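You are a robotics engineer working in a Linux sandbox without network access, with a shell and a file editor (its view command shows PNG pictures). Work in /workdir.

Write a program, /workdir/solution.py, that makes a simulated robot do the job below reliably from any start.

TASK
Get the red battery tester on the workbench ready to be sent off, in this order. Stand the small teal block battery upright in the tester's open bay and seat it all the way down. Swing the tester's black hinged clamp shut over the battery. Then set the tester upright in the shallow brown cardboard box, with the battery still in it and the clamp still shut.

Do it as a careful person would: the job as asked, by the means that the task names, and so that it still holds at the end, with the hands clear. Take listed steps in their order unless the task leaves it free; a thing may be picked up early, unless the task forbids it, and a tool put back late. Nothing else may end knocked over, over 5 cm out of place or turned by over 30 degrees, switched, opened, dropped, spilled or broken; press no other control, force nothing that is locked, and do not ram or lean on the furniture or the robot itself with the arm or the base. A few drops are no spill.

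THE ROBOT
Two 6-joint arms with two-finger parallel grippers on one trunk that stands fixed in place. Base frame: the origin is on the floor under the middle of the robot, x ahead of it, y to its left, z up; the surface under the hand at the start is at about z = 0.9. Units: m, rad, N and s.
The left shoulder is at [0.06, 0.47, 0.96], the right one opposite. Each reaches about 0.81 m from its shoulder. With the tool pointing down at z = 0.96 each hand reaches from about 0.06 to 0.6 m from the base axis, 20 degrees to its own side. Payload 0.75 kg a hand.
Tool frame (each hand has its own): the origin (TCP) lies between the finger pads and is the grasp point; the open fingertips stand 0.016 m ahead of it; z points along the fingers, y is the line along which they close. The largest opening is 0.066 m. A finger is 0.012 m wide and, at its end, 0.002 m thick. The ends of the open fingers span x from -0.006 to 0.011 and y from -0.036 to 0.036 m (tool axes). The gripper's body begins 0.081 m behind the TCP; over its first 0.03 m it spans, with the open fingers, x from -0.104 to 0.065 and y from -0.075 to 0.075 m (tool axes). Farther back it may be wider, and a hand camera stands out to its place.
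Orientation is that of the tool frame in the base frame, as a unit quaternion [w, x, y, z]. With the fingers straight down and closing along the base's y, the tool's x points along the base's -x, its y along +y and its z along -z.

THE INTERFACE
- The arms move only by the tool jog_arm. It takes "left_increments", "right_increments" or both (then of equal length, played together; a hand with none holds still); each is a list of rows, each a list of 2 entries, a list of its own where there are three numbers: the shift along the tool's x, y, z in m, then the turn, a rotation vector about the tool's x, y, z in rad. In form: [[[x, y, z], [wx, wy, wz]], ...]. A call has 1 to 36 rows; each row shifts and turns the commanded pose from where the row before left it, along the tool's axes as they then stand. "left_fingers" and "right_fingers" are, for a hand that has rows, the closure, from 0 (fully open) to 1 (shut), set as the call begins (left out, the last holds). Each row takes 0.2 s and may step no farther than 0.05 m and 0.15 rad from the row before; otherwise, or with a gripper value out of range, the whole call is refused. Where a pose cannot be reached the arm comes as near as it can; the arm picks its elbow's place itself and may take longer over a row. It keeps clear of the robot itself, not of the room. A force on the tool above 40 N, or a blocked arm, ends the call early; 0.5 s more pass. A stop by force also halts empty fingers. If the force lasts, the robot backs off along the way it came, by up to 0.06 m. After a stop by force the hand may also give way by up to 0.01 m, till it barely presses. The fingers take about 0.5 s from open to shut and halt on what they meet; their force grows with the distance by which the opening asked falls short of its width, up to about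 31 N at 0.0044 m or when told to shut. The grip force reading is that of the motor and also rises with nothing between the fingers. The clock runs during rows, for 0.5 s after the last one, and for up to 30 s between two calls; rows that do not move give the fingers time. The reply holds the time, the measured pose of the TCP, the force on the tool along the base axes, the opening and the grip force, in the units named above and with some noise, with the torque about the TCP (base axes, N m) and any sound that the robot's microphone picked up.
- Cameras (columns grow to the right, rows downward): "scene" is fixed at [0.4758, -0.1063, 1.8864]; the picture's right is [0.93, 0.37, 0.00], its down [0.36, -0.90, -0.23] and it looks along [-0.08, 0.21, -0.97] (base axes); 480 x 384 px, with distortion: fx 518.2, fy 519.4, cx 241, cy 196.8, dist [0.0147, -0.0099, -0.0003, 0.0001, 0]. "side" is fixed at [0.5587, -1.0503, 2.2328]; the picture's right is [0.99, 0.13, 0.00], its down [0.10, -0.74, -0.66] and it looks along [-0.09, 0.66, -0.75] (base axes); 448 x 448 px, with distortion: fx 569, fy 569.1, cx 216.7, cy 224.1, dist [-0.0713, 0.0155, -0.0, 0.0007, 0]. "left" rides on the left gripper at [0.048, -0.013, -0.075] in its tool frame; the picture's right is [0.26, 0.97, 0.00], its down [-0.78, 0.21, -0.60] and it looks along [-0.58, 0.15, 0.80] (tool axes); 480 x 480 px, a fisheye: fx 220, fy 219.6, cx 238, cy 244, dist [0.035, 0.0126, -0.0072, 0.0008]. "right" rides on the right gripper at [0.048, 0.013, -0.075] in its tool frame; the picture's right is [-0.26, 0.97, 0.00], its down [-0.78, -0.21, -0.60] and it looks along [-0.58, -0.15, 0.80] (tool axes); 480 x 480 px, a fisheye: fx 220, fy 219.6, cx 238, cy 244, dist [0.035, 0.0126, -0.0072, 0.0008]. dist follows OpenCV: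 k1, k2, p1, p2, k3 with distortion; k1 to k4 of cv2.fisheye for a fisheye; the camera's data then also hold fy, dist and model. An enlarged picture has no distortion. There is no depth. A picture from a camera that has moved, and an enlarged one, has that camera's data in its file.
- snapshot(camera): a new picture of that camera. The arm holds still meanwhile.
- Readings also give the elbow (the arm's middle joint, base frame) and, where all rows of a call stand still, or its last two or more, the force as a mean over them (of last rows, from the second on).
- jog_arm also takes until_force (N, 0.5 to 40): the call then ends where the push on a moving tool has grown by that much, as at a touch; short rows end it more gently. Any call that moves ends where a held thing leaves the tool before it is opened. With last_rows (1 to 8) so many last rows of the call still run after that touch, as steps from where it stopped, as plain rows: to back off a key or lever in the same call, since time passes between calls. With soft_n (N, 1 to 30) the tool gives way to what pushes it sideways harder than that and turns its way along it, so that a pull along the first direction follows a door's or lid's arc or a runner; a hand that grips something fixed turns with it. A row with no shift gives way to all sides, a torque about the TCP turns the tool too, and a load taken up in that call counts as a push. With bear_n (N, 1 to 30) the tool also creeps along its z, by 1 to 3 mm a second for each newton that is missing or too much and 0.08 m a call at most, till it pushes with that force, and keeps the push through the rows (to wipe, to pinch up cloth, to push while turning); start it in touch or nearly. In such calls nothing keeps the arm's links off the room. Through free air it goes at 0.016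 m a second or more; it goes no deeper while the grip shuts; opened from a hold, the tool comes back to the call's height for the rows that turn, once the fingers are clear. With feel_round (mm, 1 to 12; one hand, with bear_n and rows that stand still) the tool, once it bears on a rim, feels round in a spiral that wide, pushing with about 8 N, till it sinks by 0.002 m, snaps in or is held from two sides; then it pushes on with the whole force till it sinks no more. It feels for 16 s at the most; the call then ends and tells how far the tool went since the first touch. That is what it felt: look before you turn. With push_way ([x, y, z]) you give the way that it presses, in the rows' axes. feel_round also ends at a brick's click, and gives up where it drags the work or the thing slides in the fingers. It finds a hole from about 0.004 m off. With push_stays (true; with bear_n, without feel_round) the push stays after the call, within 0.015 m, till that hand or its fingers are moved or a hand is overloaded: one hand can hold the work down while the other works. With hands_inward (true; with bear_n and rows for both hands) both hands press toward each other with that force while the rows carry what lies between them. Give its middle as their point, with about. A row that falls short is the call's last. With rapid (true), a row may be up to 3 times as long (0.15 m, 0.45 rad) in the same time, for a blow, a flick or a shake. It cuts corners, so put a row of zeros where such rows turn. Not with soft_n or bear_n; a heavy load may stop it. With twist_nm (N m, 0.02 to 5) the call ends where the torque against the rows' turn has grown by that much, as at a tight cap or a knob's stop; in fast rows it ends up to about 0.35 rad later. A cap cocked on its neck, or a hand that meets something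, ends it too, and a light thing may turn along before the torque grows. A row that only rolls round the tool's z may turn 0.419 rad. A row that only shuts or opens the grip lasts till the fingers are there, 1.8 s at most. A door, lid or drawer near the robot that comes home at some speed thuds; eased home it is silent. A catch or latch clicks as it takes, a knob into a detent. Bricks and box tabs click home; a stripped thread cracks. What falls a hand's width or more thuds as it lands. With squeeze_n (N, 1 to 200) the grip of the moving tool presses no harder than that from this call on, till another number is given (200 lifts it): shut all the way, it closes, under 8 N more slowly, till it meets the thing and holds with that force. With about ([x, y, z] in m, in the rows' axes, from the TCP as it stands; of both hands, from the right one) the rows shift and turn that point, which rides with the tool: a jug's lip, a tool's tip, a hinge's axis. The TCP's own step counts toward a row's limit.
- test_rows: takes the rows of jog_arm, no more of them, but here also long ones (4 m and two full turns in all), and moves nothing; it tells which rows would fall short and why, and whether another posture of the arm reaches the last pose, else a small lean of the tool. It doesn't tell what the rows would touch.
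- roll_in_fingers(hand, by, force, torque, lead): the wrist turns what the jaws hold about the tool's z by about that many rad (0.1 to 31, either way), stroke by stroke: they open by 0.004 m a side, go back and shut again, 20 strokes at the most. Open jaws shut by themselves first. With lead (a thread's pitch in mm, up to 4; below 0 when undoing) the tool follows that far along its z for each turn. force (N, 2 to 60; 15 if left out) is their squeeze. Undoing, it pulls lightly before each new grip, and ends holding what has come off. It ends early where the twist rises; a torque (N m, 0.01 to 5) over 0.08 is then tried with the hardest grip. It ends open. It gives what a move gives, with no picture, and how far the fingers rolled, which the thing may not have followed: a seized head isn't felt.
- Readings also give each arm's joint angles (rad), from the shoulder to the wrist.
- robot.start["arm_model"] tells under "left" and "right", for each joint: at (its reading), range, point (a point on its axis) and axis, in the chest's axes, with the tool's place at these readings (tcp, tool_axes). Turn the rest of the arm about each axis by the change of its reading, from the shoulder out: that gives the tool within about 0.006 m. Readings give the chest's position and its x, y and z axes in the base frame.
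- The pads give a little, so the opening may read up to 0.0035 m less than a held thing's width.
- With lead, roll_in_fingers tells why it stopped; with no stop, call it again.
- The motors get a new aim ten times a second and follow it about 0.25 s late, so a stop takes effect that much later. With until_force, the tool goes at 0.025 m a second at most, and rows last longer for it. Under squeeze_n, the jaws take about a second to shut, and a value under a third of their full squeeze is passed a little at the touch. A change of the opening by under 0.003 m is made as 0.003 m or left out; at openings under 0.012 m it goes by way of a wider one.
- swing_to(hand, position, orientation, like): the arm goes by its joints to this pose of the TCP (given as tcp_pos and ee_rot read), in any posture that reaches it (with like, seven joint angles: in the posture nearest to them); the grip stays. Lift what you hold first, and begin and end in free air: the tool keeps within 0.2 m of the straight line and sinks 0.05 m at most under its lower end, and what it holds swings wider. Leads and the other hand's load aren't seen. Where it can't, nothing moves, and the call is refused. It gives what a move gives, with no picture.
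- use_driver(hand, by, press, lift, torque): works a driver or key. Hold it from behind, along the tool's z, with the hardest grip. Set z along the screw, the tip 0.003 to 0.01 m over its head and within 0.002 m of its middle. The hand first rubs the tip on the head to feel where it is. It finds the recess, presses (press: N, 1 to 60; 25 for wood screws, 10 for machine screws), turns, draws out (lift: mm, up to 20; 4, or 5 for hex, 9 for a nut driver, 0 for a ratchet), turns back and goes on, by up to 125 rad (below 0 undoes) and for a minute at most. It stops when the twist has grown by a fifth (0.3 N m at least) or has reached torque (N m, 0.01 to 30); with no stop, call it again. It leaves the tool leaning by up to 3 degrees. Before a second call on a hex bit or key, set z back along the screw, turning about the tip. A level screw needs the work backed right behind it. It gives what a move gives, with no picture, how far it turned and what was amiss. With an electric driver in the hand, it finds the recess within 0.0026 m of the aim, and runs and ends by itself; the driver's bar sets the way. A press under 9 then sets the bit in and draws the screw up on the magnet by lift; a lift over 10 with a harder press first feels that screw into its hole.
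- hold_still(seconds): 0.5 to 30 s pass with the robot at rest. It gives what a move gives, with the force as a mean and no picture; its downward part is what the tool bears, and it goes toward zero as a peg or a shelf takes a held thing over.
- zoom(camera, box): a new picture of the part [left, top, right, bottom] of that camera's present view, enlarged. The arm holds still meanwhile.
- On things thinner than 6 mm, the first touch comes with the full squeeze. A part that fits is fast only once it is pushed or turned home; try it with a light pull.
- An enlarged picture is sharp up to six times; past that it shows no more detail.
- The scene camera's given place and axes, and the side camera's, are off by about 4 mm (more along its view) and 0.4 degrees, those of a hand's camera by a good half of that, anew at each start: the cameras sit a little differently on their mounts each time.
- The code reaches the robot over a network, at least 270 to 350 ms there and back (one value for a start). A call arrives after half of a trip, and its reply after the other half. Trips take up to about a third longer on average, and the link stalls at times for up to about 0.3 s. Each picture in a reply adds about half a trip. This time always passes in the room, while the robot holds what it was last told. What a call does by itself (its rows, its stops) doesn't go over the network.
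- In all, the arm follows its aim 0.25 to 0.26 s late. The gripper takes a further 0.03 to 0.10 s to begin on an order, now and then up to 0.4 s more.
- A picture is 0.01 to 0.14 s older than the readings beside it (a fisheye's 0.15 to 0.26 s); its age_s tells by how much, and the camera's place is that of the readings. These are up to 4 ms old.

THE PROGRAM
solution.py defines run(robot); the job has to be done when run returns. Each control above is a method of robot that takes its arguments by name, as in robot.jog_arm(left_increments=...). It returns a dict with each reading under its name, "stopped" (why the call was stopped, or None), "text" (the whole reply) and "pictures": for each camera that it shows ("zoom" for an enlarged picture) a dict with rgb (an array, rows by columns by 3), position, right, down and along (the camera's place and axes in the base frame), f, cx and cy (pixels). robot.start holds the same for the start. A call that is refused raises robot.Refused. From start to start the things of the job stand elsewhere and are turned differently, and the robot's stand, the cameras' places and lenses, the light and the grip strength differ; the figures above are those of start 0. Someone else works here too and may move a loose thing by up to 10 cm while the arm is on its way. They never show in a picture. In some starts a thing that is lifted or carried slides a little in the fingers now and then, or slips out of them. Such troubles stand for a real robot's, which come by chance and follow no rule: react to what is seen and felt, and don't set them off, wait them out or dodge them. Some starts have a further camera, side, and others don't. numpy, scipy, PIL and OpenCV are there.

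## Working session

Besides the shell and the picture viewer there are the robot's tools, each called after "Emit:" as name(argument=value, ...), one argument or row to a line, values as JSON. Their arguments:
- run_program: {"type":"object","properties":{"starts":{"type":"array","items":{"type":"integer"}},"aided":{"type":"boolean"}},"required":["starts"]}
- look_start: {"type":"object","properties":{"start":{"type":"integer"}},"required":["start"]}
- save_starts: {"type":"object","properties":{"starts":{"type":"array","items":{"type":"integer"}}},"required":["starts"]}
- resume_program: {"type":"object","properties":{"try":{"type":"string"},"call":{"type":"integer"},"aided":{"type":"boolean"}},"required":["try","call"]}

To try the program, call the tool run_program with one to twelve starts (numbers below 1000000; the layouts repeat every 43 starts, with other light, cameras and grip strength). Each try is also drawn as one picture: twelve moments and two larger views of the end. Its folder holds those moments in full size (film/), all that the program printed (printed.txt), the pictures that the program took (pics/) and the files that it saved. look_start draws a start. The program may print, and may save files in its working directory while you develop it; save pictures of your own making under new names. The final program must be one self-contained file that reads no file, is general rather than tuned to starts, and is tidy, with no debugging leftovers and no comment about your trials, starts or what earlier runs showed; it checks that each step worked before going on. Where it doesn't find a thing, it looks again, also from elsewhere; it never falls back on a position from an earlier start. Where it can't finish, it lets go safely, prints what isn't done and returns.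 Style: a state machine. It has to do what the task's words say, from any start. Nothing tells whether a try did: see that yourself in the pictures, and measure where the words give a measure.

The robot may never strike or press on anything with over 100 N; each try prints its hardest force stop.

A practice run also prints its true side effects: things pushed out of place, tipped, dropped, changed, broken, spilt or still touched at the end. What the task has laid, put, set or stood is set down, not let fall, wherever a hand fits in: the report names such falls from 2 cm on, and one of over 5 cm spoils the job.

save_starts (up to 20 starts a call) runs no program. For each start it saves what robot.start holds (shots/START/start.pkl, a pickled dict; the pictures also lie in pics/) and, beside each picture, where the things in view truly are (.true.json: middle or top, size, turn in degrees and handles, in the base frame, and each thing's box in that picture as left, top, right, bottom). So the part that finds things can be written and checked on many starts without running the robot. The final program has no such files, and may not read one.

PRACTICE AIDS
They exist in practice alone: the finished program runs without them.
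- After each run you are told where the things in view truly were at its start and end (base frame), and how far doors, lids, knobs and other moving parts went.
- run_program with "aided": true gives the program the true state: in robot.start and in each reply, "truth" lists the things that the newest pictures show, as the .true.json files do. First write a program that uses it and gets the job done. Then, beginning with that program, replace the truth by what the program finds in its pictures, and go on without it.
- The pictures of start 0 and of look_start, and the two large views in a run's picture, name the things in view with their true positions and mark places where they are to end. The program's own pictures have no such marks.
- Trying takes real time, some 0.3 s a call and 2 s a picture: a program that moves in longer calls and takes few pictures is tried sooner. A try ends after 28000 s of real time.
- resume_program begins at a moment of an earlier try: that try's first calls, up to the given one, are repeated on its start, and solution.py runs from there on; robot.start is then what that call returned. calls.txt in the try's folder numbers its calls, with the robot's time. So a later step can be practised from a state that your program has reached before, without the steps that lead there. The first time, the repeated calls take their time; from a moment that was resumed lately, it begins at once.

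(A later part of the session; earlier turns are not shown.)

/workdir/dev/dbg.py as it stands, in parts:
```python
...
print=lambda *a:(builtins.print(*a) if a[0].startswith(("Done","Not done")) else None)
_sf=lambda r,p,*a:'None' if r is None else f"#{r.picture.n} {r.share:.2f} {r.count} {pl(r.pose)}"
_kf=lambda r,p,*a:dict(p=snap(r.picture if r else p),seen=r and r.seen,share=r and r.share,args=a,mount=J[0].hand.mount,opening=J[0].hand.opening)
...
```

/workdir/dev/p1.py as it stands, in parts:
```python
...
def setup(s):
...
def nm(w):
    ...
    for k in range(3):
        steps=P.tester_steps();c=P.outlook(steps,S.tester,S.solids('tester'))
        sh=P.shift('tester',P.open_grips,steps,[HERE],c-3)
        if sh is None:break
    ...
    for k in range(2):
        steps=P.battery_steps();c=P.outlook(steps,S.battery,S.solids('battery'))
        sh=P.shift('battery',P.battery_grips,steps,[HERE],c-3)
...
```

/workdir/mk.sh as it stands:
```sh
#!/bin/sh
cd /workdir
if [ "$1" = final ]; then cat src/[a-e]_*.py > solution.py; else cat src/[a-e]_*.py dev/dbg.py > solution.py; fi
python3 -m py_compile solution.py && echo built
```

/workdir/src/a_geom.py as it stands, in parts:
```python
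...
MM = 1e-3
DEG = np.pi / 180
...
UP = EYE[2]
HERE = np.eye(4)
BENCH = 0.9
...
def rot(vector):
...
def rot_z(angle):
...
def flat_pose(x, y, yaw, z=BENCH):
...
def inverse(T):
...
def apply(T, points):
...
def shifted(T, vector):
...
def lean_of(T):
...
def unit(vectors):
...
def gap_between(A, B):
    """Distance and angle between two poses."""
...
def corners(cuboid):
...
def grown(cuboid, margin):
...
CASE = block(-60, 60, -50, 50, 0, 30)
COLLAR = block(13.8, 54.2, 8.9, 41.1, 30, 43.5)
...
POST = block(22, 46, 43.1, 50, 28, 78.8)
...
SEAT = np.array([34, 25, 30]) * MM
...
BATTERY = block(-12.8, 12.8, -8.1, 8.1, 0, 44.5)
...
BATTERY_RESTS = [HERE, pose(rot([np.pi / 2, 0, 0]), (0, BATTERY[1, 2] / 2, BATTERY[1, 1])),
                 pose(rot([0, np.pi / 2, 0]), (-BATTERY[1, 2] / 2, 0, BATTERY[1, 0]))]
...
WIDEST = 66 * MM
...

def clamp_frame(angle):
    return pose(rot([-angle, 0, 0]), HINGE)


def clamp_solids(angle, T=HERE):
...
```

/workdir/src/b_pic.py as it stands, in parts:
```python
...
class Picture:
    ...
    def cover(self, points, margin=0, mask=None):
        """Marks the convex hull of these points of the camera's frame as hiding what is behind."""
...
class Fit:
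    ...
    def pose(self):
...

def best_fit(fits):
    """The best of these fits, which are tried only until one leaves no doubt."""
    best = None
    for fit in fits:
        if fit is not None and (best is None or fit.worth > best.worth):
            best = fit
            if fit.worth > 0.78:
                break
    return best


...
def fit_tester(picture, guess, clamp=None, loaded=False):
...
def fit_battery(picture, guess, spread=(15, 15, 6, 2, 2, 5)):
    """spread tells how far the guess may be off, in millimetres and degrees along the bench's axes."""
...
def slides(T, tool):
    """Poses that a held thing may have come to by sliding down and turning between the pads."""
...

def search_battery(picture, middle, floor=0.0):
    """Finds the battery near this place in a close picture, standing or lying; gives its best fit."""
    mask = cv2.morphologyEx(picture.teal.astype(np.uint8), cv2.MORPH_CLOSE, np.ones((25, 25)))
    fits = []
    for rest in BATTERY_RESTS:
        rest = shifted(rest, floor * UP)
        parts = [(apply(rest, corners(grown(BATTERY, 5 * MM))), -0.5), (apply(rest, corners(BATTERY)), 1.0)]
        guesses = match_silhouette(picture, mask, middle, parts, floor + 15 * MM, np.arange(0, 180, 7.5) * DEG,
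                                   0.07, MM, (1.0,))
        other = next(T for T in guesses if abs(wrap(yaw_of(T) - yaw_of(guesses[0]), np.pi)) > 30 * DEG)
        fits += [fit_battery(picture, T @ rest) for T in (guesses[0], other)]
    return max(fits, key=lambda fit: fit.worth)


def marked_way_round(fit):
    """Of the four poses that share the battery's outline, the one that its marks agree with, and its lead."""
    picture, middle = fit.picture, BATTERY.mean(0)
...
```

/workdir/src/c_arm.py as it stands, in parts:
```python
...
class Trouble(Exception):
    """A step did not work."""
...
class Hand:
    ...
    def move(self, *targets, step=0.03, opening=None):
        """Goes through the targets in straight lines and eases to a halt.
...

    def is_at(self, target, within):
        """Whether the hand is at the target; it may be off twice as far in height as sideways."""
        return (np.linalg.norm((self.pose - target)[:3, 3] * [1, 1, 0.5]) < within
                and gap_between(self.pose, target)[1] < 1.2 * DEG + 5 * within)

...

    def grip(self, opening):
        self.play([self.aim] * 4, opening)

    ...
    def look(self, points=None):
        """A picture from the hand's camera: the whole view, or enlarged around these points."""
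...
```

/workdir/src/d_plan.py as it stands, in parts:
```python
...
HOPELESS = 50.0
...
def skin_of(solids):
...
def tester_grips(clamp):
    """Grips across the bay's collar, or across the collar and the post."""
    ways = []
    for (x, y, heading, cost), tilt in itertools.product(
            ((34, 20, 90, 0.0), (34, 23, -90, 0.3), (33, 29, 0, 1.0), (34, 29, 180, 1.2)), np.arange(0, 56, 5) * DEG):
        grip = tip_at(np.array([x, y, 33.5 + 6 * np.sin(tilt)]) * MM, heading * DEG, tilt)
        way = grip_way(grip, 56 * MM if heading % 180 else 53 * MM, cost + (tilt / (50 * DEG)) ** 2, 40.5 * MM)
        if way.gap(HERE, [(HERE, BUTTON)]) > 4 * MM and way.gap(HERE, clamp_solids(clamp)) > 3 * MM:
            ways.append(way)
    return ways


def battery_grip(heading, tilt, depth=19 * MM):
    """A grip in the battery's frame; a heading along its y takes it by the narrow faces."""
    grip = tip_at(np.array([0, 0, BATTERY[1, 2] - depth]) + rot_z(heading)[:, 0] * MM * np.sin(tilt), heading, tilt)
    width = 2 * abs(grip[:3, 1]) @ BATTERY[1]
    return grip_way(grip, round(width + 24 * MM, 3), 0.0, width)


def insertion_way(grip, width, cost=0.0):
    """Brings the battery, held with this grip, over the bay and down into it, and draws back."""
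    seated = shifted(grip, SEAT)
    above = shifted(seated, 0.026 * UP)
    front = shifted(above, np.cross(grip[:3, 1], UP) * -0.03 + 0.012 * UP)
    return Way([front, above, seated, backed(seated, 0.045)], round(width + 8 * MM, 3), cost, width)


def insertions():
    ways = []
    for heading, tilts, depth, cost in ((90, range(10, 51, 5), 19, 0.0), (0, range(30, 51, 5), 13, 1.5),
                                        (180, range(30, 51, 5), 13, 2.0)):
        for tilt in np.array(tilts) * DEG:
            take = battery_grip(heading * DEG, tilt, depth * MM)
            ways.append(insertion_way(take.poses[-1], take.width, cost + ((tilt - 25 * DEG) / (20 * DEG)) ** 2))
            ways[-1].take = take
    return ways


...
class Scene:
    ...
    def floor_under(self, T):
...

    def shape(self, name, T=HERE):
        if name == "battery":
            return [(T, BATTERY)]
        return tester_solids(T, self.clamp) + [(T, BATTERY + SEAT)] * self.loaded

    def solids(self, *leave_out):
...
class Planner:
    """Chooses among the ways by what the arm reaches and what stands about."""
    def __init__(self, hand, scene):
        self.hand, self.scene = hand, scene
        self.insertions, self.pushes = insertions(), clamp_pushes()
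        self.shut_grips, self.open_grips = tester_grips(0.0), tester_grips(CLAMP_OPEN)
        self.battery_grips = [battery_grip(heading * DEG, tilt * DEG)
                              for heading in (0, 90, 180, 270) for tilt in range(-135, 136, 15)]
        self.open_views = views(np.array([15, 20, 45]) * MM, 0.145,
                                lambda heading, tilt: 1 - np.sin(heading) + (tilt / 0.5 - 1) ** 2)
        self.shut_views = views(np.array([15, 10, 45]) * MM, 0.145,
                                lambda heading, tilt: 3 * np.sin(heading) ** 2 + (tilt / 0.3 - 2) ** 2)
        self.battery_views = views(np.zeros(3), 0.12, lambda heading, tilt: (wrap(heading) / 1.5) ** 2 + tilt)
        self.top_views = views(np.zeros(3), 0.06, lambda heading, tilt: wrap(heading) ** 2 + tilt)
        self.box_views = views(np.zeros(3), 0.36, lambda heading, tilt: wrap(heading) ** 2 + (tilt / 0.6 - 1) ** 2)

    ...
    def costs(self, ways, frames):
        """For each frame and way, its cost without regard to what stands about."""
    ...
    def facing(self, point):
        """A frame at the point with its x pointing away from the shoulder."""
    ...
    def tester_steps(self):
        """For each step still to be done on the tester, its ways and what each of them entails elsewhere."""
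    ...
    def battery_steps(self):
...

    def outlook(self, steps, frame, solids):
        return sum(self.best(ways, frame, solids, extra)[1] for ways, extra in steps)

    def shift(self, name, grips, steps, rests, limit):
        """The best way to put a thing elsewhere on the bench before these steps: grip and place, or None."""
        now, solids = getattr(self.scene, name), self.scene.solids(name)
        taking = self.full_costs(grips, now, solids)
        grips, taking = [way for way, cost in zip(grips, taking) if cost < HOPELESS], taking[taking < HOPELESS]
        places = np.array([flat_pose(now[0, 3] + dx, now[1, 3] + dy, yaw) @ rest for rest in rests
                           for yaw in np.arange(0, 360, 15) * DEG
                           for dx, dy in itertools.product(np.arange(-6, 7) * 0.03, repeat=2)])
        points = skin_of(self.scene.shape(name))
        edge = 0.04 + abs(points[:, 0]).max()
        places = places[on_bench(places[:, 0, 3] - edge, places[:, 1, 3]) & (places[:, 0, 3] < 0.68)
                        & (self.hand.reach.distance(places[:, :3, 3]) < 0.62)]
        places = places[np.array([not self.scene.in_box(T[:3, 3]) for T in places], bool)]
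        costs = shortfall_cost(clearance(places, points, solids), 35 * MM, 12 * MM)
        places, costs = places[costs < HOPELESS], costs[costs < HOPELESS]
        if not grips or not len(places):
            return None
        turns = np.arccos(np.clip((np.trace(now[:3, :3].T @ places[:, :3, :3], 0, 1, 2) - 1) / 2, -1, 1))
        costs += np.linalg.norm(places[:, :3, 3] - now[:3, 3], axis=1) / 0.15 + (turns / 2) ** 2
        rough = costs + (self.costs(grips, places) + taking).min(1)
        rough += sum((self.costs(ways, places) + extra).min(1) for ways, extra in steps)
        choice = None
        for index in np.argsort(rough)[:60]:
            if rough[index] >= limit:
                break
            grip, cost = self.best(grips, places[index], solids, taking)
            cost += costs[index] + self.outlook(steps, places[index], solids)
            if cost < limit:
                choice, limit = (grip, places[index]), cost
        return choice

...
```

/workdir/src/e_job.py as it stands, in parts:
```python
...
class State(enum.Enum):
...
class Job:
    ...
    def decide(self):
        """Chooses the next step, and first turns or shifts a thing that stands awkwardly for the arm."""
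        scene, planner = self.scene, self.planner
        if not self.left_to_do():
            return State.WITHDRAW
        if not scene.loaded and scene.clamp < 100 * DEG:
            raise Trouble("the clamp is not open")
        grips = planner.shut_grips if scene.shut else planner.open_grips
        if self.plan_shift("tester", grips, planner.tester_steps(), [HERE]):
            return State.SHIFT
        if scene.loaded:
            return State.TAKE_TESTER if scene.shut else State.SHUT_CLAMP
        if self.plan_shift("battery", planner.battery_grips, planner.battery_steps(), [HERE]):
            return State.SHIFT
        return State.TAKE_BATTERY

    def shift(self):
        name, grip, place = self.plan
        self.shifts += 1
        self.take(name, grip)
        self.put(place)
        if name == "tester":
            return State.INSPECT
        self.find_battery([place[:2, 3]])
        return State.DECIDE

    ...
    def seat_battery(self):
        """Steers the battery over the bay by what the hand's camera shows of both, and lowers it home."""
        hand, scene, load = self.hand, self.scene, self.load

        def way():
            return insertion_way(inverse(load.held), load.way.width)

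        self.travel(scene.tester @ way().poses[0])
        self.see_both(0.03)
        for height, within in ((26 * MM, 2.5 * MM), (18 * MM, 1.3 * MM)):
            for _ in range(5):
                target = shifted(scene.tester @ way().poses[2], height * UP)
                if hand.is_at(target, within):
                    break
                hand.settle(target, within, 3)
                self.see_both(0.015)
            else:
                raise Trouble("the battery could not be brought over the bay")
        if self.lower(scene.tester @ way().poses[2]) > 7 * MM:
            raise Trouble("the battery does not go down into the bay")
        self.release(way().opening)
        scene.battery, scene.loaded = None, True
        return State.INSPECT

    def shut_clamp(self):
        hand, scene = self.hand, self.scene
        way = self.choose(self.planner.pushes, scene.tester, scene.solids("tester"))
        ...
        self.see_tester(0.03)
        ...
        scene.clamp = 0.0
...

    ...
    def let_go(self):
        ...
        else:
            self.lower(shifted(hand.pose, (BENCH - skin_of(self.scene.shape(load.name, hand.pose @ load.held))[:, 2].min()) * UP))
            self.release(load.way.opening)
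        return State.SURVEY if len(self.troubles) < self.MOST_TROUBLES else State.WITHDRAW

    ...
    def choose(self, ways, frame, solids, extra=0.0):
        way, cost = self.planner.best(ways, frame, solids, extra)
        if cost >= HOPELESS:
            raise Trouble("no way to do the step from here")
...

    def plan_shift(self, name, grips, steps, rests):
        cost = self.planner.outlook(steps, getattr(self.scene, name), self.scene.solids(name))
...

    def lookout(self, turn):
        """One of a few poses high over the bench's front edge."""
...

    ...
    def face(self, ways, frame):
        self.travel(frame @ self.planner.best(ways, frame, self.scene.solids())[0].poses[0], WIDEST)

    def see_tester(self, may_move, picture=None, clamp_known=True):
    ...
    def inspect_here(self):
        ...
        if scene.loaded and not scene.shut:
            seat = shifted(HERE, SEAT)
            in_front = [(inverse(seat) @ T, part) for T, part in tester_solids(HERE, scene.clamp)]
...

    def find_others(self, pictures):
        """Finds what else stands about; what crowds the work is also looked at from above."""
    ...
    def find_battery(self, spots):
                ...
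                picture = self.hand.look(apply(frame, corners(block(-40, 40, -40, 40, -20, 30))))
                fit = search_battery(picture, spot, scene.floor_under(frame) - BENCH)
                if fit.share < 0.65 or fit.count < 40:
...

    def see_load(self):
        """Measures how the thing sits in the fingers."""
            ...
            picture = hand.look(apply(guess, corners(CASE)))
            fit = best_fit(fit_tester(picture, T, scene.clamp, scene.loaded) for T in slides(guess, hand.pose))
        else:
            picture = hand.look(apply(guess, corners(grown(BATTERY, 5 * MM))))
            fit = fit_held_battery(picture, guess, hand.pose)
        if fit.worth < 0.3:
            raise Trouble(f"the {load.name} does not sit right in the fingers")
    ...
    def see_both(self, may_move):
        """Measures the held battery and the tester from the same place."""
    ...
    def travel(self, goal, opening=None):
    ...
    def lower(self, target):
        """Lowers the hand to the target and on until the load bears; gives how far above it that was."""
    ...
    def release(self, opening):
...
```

```bash
cd /workdir && python3 - <<'E'
def sub(p,*pairs):
    s=open(p).read()
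    for a,b in pairs:
        assert s.count(a)==1,(p,a,s.count(a));s=s.replace(a,b)
    open(p,'w').write(s)
sub('src/b_pic.py',
('''def best_fit(fits):
    """The best of these fits, which are tried only until one leaves no doubt."""
    best = None
    for fit in fits:
        if fit is not None and (best is None or fit.worth > best.worth):
            best = fit
            if fit.worth > 0.78:
                break
    return best''','''def best_fit(fits, enough):
    """The best of these fits, which are tried only until one is worth enough."""
    best = None
    for fit in fits:
        if best is None or fit.worth > best.worth:
            best = fit
            if fit.worth > enough:
                break
    return best'''),
('''def search_battery(picture, middle, floor=0.0):''','''def search_battery(picture, middle, floors):'''),
('''    for rest in BATTERY_RESTS:
''','''    for rest, floor in itertools.product(BATTERY_RESTS, floors):
'''),
('''        fits += [fit_battery(picture, T @ rest) for T in (guesses[0], other)]
    return max(fits, key=lambda fit: fit.worth)''','''        fits += [fit_battery(picture, T @ rest) for T in (guesses[0], other)]
    fits.sort(key=lambda fit: -fit.worth)
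    if fits[0].worth > 0.88:
        return fits[0]
    askew = [fit_battery(picture, fit.pose, (15, 15, 15, 20, 20, 20)) for fit in fits[:4]]
    return max(fits + askew, key=lambda fit: fit.worth - 0.04 * (fit in askew))'''))
sub('src/d_plan.py',
('33.5 + 6 * np.sin(tilt)','31 + 6 * np.sin(tilt)'),
('def battery_grip(heading, tilt, depth=19 * MM):','def battery_grip(heading, tilt, depth=23 * MM):'),
('rot_z(heading)[:, 0] * MM * np.sin(tilt), heading, tilt)','rot_z(heading)[:, 0] * 2 * MM * np.sin(tilt), heading, tilt)'),
('above = shifted(seated, 0.026 * UP)','above = shifted(seated, 0.03 * UP)'),
('''((90, range(10, 51, 5), 19, 0.0), (0, range(30, 51, 5), 13, 1.5),
                                        (180, range(30, 51, 5), 13, 2.0))''','''((90, range(15, 51, 5), 23, 0.0), (0, range(30, 51, 5), 13, 7.0),
                                        (180, range(30, 51, 5), 13, 7.5))'''),
('for tilt in range(-135, 136, 15)]','for tilt in range(-130, 131, 10)]'),
('''    def outlook(''','''    def raising_steps(self):
        """A lying battery is stood up with a grip that suits it both lying and standing."""
        spots = [self.facing(self.scene.battery[:3, 3] * [1, 1, 0] + BENCH * UP) @ pose(rot_z(yaw))
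                 for yaw in np.arange(0, 360, 15) * DEG]
        return [(self.battery_grips, self.costs(self.battery_grips, spots).min(0))]

    def outlook('''),
)
E
cat > dev/p2.py <<'E'
from p1 import *
H,S=setup(4);P=Planner(H,S)
print(H.reach.limits/DEG)
for rest in BATTERY_RESTS[1:]:
  for xy in((.453,.276),(.36,.25),(.55,.25)):
    o=''
    for yaw in range(0,360,30):
        S.battery=flat_pose(*xy,yaw*DEG)@rest;t0=time.time()
        w,c=P.best(*[(a,S.battery,S.solids('battery'),b) for a,b in P.raising_steps()][0])
        sh=P.shift('battery',P.battery_grips,P.battery_steps(),[HERE],150)
        o+=f" {yaw}:{c:.0f}{'' if sh is None else nm(sh[0])}"
    print(xy,o,time.time()-t0)
E
cd dev && python3 p2.py
```

```text
[[-175.0002  175.0002]
 [-103.9999   70.    ]
 [   2.0002  178.0002]
 [ -91.6732   91.6732]
 [  14.3239  125.9997]
 [-175.0002  175.0002]]
(0.453, 0.276)  0:61h90t-60 30:7h-90t60 60:69 90:9h-90t60 120:67 150:67 180:7h-90t60 210:4h-90t50 240:9h-90t60 270:4h-90t50 300:7h-90t60 330:61h90t-60 0.37442541122436523
(0.36, 0.25)  0:8h-90t60 30:63h90t-60 60:8h-90t60 90:59h90t-60 120:5h90t-40 150:4h-90t50 180:4h-90t50 210:4h-90t50 240:6h-90t60 270:4h-90t50 300:4h-90t50 330:57 0.2591135501861572
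(0.55, 0.25)  0:86 30:149 60:190 90:208 120:165 150:82 180:67 210:59h90t-60 240:7h-90t60 270:8h-90t60 300:60h90t-60 330:61h90t-60 0.3401787281036377
(0.453, 0.276)  0:9h-0t60 30:64 60:64 90:5h-0t50 120:2h-0t50 150:9h-0t60 180:2h-0t50 210:4h-0t50 240:59h180t-60 270:61h180t-50 300:7h-0t60 330:70 0.24891901016235352
(0.36, 0.25)  0:5h-0t50 30:3h180t-40 60:2h-0t50 90:2h-0t50 120:2h-0t50 150:6h-0t60 180:2h-0t50 210:2h-0t50 240:4h-0t50 270:7h-0t60 300:63h180t-60 330:7h-0t60 0.21890735626220703
(0.55, 0.25)  0:208 30:166 60:82 90:64 120:9h-0t60 150:6h-0t50 180:7h-0t60 210:8h-0t60 240:61h180t-50 270:85 300:151 330:193 0.2578151226043701
```

```bash
cd /workdir && cat > dev/ed.py <<'E'
def sub(p,*pairs):
    p='/workdir/src/'+p;s=open(p).read()
    for a,b in pairs:
        if isinstance(a,tuple):
            i=s.index(a[0]);j=s.index(a[1],i+1);s=s[:i]+b+s[j:]
        else:
            assert s.count(a)==1,(p,a,s.count(a));s=s.replace(a,b)
    open(p,'w').write(s)
E
cd dev && python3 - <<'E'
from ed import sub
sub('d_plan.py',
('''            grip, cost = self.best(grips, places[index], solids, taking)
            cost += costs[index] + self.outlook(steps, places[index], solids)
            if cost < limit:
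                choice, limit = (grip, places[index]), cost''','''            grip, own = self.best(grips, places[index], solids, taking)
            cost = own + costs[index] + self.outlook(steps, places[index], solids)
            if own < HOPELESS and cost < limit:
                choice, limit = (grip, places[index]), cost'''),
('''        rough = costs + (self.costs(grips, places) + taking).min(1)
        rough += sum(''','''        putting = (self.costs(grips, places) + taking).min(1)
        rough = costs + np.where(putting < HOPELESS, putting, np.inf)
        rough += sum('''),
('''    def shape(self, name''','''    def floors_near(self, T):
        """The heights above the bench at which the battery may rest about here."""
        near_tester = (abs((inverse(self.tester) @ T)[:2, 3]) < CASE[1, :2] + 0.025).all()
        return [self.floor_under(T) - BENCH] + [self.tester[2, 3] + CASE[1, 2] - BENCH] * int(near_tester)

    def shape(self, name'''))
sub('a_geom.py',
('''def clamp_frame(''','''def levelled(T, height):
    """The battery's pose when it is laid on its lowest face at this height."""
    up = T[2, :3] * (abs(T[2, :3]) == abs(T[2, :3]).max())
    axes = rot(np.cross(T[:3, :3] @ unit(up), UP)) @ T[:3, :3]
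    T = pose(axes, apply(T, BATTERY.mean(0)) - axes @ BATTERY.mean(0))
    return shifted(T, (height - apply(T, corners(BATTERY))[:, 2].min()) * UP)


def clamp_frame('''))
sub('e_job.py',
('''        if self.plan_shift("battery", planner.battery_grips, planner.battery_steps(), [HERE]):
            return State.SHIFT
''','''        if lean_of(scene.battery) > 45 * DEG:
            lying = levelled(pose(scene.battery[:3, :3]), 0.0)
            if self.plan_shift("battery", planner.battery_grips, planner.raising_steps(), lying):
                return State.SHIFT
        if self.plan_shift("battery", planner.battery_grips, planner.battery_steps()):
            return State.SHIFT
'''),
('planner.tester_steps(), [HERE]):','planner.tester_steps()):'),
(('        self.travel(scene.tester @ way().poses[0])','    def shut_clamp'),'''        def steer(height, within):
            for _ in range(4):
                target = shifted(scene.tester @ way().poses[2], height * UP)
                if hand.is_at(target, within, 5 * MM):
                    return True
                hand.settle(target, within, 3, 5 * MM)
                self.see_both(0.015)
            return hand.is_at(shifted(scene.tester @ way().poses[2], height * UP), 2 * within, 7 * MM)

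        self.travel(scene.tester @ way().poses[0])
        self.see_both(0.03)
        for _ in range(3):
            if steer(30 * MM, 3 * MM) and steer(20 * MM, 1.5 * MM):
                if self.lower(scene.tester @ way().poses[2]) < 7 * MM:
                    self.release(way().opening)
                    scene.battery, scene.loaded = None, True
                    return State.INSPECT
                hand.move(shifted(hand.pose, 0.016 * UP), step=0.01)
                self.see_both(0.015)
        raise Trouble("the battery does not go down into the bay")

'''),
('''            self.lower(shifted(hand.pose, (BENCH - skin_of(self.scene.shape(load.name, hand.pose @ load.held))[:, 2].min()) * UP))
''','''            lowest = skin_of(self.scene.shape(load.name, hand.pose @ load.held))[:, 2].min()
            self.lower(shifted(hand.pose, (BENCH - lowest) * UP))
'''),
('''        way, cost = self.planner.best(ways, frame, solids, extra)
''','''        way, cost = self.planner.best(ways, frame, solids, extra + self.whim(ways))
'''),
(('    def plan_shift','    def lookout'),'''    def whim(self, ways):
        """Small costs that change with each trouble, so that a step is not tried the same way again."""
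        count = len(self.troubles)
        return np.random.default_rng(count).random(len(ways)) * min(count, 3)

    def plan_shift(self, name, grips, steps, rest=HERE):
        cost = self.planner.outlook(steps, getattr(self.scene, name), self.scene.solids(name))
        found = self.shifts < self.MOST_SHIFTS and cost > 6 and self.planner.shift(name, grips, steps, rest, cost - 3)
        if found:
            self.plan = (name, *found)
        return bool(found)

'''),
('''        self.travel(frame @ self.planner.best(ways, frame, self.scene.solids())[0].poses[0], WIDEST)
''','''        way = self.planner.best(ways, frame, self.scene.solids(), self.whim(ways))[0]
        self.travel(frame @ way.poses[0], WIDEST)
'''),
(('            seat = shifted(HERE, SEAT)','    def find_others'),'''            behind = inverse(fit.seen)[1, 3] > POST[0, 1]
            for T, part in [(HERE, COLLAR)] + ([(HERE, POST)] + clamp_solids(scene.clamp)) * int(behind):
                picture.cover(apply(fit.seen @ T, corners(part)), 2)
            seat = scene.tester @ shifted(HERE, SEAT)
            battery = fit_battery(picture, seat, (3, 3, 8, 5, 5, 8))
            standing = inverse(seat) @ battery.pose
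            scene.loaded = battery.worth > 0.7 and standing[2, 3] < 5 * MM and lean_of(standing) < 12 * DEG
        return fit

'''),
(('                fit = search_battery(picture, spot','    def see_load'),'''                fit = search_battery(picture, spot, scene.floors_near(frame))
                if fit.worth < 0.75:
                    break
                found, lead = marked_way_round(fit)
                scene.battery = self.at_rest(found)
                if lead > 0.4 or turn < 0:
                    return
        scene.battery = None
        raise Trouble("the battery was not found")

    def at_rest(self, T):
        """The pose in which the battery rests flat on what is under it, unless it plainly doesn't."""
        flat = min((levelled(T, BENCH + floor) for floor in self.scene.floors_near(T)),
                   key=lambda rest: gap_between(rest, T)[0])
        distance, angle = gap_between(flat, T)
        return flat if distance < 0.018 and angle < 16 * DEG else T

    def see_battery(self, may_move):
        """Measures the resting battery with the hand's camera, and the hand's height by it."""
        hand, scene = self.hand, self.scene
        picture = hand.look(apply(scene.battery, corners(grown(BATTERY, 10 * MM))))
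        nudges = sorted(itertools.product((0, -12, 12), (0, -12, 12), [0]), key=np.linalg.norm)
        fit = best_fit((fit_battery(picture, shifted(scene.battery, np.array(nudge) * MM)) for nudge in nudges), 0.9)
        if fit.worth < 0.75 or gap_between(fit.pose, scene.battery)[0] > may_move:
            raise Trouble("the battery is not seen where it was")
        scene.battery = self.at_rest(fit.pose)
        hand.offset[2] += (apply(scene.battery, BATTERY.mean(0)) - apply(fit.pose, BATTERY.mean(0)))[2]

'''),
('''            fit = best_fit(fit_tester(picture, T, scene.clamp, scene.loaded) for T in slides(guess, hand.pose))
''','''            fit = best_fit((fit_tester(picture, T, scene.clamp, scene.loaded) for T in slides(guess, hand.pose)), 0.78)
'''),
('if fit.worth < 0.3:','if fit.worth < (0.3 if load.name == "tester" else 0.7):'),
)
sub('d_plan.py',('grips, steps, rests, limit):','grips, steps, rest, limit):'),
('''yaw) @ rest for rest in rests
                           for yaw in np.arange(0, 360, 15) * DEG''','''yaw) @ rest
                           for yaw in np.arange(0, 360, 15) * DEG'''))
sub('c_arm.py',(('    def is_at','    def grip'),'''    def is_at(self, target, within, in_height=None):
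        """Whether the hand is at the target; unless told otherwise it may be off twice as far in height."""
        miss = (self.pose - target)[:3, 3] / [within, within, in_height or 2 * within]
        return max(np.hypot(*miss[:2]), abs(miss[2])) < 1 and gap_between(self.pose, target)[1] < 1.2 * DEG + 5 * within

    def settle(self, target, within=1.5 * MM, tries=5, in_height=None):
        for _ in range(tries):
            if self.is_at(target, within, in_height):
                break
            self.move(target, step=0.01)
        return self.is_at(target, 2 * within)

'''))
E
sed -i 's/steps,\[HERE\],/steps,HERE,/' p1.py; sed -i 's/(),\[HERE\],/(),HERE,/' p2.py; python3 p1.py
```

```text
pushes h-40t15 h-40t30 h-40t45 h-40t60 h-20t15 h-20t30 h-20t45 h-20t60 h-0t15 h-0t30 h-0t45 h-0t60 h20t15 h20t30 h20t45 h20t60 h40t15 h40t30 h40t45 h40t60 h-140t15 h-140t30 h-140t45 h-140t60 h-160t15 h-160t30 h-160t45 h-160t60 h180t15 h180t30 h180t45 h180t60 h160t15 h160t30 h160t45 h160t60 h140t15 h140t30 h140t45 h140t60
shut_grips h90t-0 h90t5 h90t10 h90t15 h90t20 h90t25 h90t30 h90t35 h90t40 h90t45 h90t50 h90t55 h-90t-0 h-90t5 h-90t10 h-90t15 h-90t20 h-90t25 h-90t30 h-90t35 h-90t40 h-90t45 h-90t50 h-90t55 h-0t40 h-0t45 h-0t50 h-0t55 h180t40 h180t45 h180t50 h180t55
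open_grips h90t5 h90t10 h90t15 h90t20 h90t25 h90t30 h90t35 h90t40 h90t45 h90t50 h90t55 h-90t55 h-0t40 h-0t45 h-0t50 h-0t55 h180t45 h180t50 h180t55
0 (0.55,0.14,-27) 9 SHIFT h-0t40 (0.52,0.17,-75) ins h90t30 0.1 push h-0t45 0.0 lift h90t35 0.6 5s
1 (0.60,0.16,36) 15 SHIFT h-90t55 (0.48,0.19,120) ins h90t30 0.1 push h180t45 0.0 lift h-90t50 1.6 5s
2 (0.54,0.12,10) 12 SHIFT h-0t40 (0.42,0.21,-15) ins h90t15 56.8 push h-0t45 0.0 lift h90t35 0.6 4s
3 (0.53,0.19,-84) ins h90t25 0.0 push h-0t60 0.2 lift h90t20 0.4 3s
4 (0.45,0.15,-176) ins h90t30 1.9 push h180t45 0.0 lift h90t35 0.6 3s
5 (0.41,0.11,9) 8 SHIFT h90t5 (0.41,0.17,15) 7 BAT h-0t40 ins h90t15 1.0 push h-0t45 0.0 lift h-90t35 0.8 5s
6 (0.42,0.13,82) ins h90t15 0.3 push h180t45 0.0 lift h-90t35 0.8 3s
7 (0.57,0.23,2) 9 SHIFT h-0t40 (0.54,0.23,-60) ins h90t30 0.1 push h-0t45 0.0 lift h90t35 0.6 5s
8 (0.56,0.13,-91) ins h90t40 0.6 push h20t60 1.2 lift h-0t55 2.2 3s
9 (0.59,0.10,-122) 98 SHIFT h90t35 (0.41,0.25,-135) ins h90t15 60.4 push h180t45 0.0 lift h180t50 4.5 5s
10 (0.51,0.16,-107) ins h90t25 0.2 push h20t60 0.6 lift h90t30 0.4 3s
11 (0.60,0.18,169) ins h90t45 1.1 push h180t45 0.0 lift h90t40 0.7 3s
12 (0.64,0.19,143) 9 SHIFT h180t45 (0.61,0.22,-165) ins h90t30 0.1 push h180t45 0.0 lift h90t35 0.5 5s
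13 (0.62,0.14,17) 11 SHIFT h-0t40 (0.51,0.23,-45) ins h90t25 0.0 push h-0t45 0.0 lift h90t45 0.8 5s
14 (0.58,0.23,21) 8 SHIFT h-0t40 (0.55,0.26,-60) ins h90t25 0.0 push h-0t45 0.0 lift h90t20 0.2 4s
15 (0.59,0.12,-10) 12 SHIFT h-0t40 (0.50,0.18,-60) 6 BAT h-0t10 ins h90t25 0.0 push h-0t45 0.0 lift h90t35 0.6 5s
16 (0.46,0.15,55) 9 SHIFT h-0t40 (0.43,0.18,75) ins h90t20 0.1 push h180t45 0.0 lift h-90t35 0.8 5s
17 (0.41,0.14,-117) ins h90t25 0.0 push h-0t60 0.2 lift h90t35 0.6 3s
18 (0.55,0.18,-94) ins h90t25 0.0 push h20t60 0.6 lift h90t35 0.6 3s
19 (0.62,0.26,19) 9 SHIFT h-0t40 (0.53,0.32,-30) ins h90t25 0.0 push h-0t45 0.0 lift h90t5 0.0 4s
20 (0.50,0.09,133) 15 SHIFT h90t5 (0.50,0.12,150) ins h90t25 0.0 push h180t45 0.0 lift h180t40 3.6 5s
21 (0.47,0.15,153) ins h90t25 0.0 push h180t45 0.0 lift h90t35 0.6 3s
22 (0.43,0.16,-73) 64 BAT h-0t10 ins h90t15 0.3 push h-0t45 0.0 lift h90t35 0.6 4s
23 (0.39,0.13,166) ins h90t15 0.8 push h180t45 0.0 lift h90t35 0.6 3s
24 (0.57,0.21,95) ins h180t30 7.7 push h180t45 0.0 lift h-90t45 1.1 3s
25 (0.63,0.18,148) 9 SHIFT h180t45 (0.60,0.21,180) ins h90t30 0.1 push h180t45 0.0 lift h90t35 0.5 5s
26 (0.46,0.11,117) ins h90t15 0.5 push h180t45 0.0 lift h180t40 3.5 3s
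27 (0.46,0.22,175) 8 BAT h-0t-20 ins h90t25 0.0 push h180t45 0.0 lift h90t25 0.2 4s
28 (0.61,0.12,-15) 18 SHIFT h-0t40 (0.43,0.24,0) 92 BAT h-0t-10 ins h90t25 0.0 push h-0t45 0.0 lift h-90t50 3.2 6s
29 (0.46,0.07,-5) 66 SHIFT h-0t40 (0.40,0.19,30) ins h90t20 2.7 push h-0t45 0.0 lift h180t45 6.7 6s
30 (0.42,0.10,84) 76 BAT h-0t20 ins h90t15 2.1 push h180t45 0.0 lift h-90t50 1.6 4s
31 (0.65,0.20,-151) 69 BAT h90t-0 ins h90t40 0.6 push h140t60 1.6 lift h90t35 0.5 4s
32 (0.53,0.16,1) 8 SHIFT h-0t40 (0.50,0.22,-45) ins h90t25 0.2 push h-0t45 0.0 lift h90t25 0.2 5s
33 (0.59,0.20,1) ins h-0t30 7.1 push h-0t45 0.0 lift h-0t40 1.6 3s
34 (0.58,0.30,-97) ins h90t25 0.0 push h20t60 0.6 lift h90t15 0.1 3s
35 (0.42,0.11,-24) 15 SHIFT h90t5 (0.39,0.20,30) 8 SHIFT h90t5 (0.39,0.20,90) ins h90t30 0.1 push h180t45 0.0 lift h180t40 3.6 7s
36 (0.40,0.14,-172) ins h90t25 0.0 push h180t45 0.0 lift h90t30 0.4 3s
37 (0.56,0.12,-159) ins h90t25 0.0 push h160t60 0.6 lift h90t35 0.6 3s
38 (0.55,0.10,-144) 7 SHIFT h90t25 (0.55,0.13,180) ins h90t25 0.0 push h180t45 0.0 lift h180t40 3.6 5s
39 (0.55,0.11,-50) ins h-0t35 7.4 push h-0t45 0.0 lift h-0t50 4.0 3s
40 (0.64,0.23,94) 13 SHIFT h-90t55 (0.46,0.41,0) ins h90t25 0.0 push h-0t45 0.0 lift h90t-0 0.0 5s
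41 (0.43,0.11,-175) 4 BAT h-0t-10 ins h90t20 0.1 push h180t45 0.0 lift h90t50 1.0 4s
42 (0.52,0.12,83) ins h180t30 7.6 push h180t45 0.0 lift h180t40 3.5 3s
```

```bash
cd /workdir/dev && python3 - <<'E'
from ed import sub
sub('d_plan.py',
(('    def outlook(','    def shift('),'''    def outlook(self, name, steps, place):
        """The cost of these steps when the thing stands at this place, and of getting at the battery then."""
        scene = self.scene
        cost = sum(self.best(ways, place, scene.solids(name), extra)[1] for ways, extra in steps)
        if name == "tester" and not scene.loaded:
            solids = scene.solids("tester", "battery") + scene.shape(name, place)
            cost += self.best(self.battery_grips, scene.battery, solids)[1]
        return cost

'''),
('self.outlook(steps, places[index], solids)','self.outlook(name, steps, places[index])'))
sub('e_job.py',('self.planner.outlook(steps, getattr(self.scene, name), self.scene.solids(name))','self.planner.outlook(name, steps, getattr(self.scene, name))'))
E
sed -i "s/P.outlook(steps,S.tester,S.solids('tester'))/P.outlook('tester',steps,S.tester)/; s/P.outlook(steps,S.battery,S.solids('battery'))/P.outlook('battery',steps,S.battery)/; s/^        sh=P.shift(\(.*\))$/        sh=P.shift(\1) if c>6 else None/" p1.py; python3 p1.py 2 9 22 28 30 31 35 40 | tail -8
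sed -i 's/{r.share:.2f} {r.count}/{r.worth:.2f} {r.share:.2f} {r.count}/' dbg.py; cd ..; ./mk.sh
```

```text
2 (0.54,0.12,10) 12 SHIFT h-0t40 (0.42,0.24,0) ins h90t15 0.7 push h-0t45 0.0 lift h90t35 0.6 4s
9 (0.59,0.10,-122) 98 SHIFT h90t35 (0.44,0.28,180) ins h90t15 2.5 push h180t45 0.0 lift h180t50 4.5 5s
22 (0.43,0.16,-73) 64 BAT h-0t10 ins h90t15 0.3 push h-0t45 0.0 lift h90t35 0.6 3s
28 (0.61,0.12,-15) 18 SHIFT h-0t40 (0.43,0.24,0) 92 BAT h-0t-10 ins h90t25 0.0 push h-0t45 0.0 lift h-90t50 3.2 5s
30 (0.42,0.10,84) 76 BAT h-0t20 ins h90t15 2.1 push h180t45 0.0 lift h-90t50 1.6 3s
31 (0.65,0.20,-151) 69 BAT h90t-0 ins h90t40 0.6 push h140t60 1.6 lift h90t35 0.5 3s
35 (0.42,0.11,-24) 71 SHIFT h90t5 (0.39,0.20,30) 8 SHIFT h90t5 (0.39,0.20,90) ins h90t30 0.1 push h180t45 0.0 lift h180t40 3.6 6s
40 (0.64,0.23,94) 13 SHIFT h-90t55 (0.46,0.41,0) ins h90t25 0.0 push h-0t45 0.0 lift h90t-0 0.0 3s
built
```

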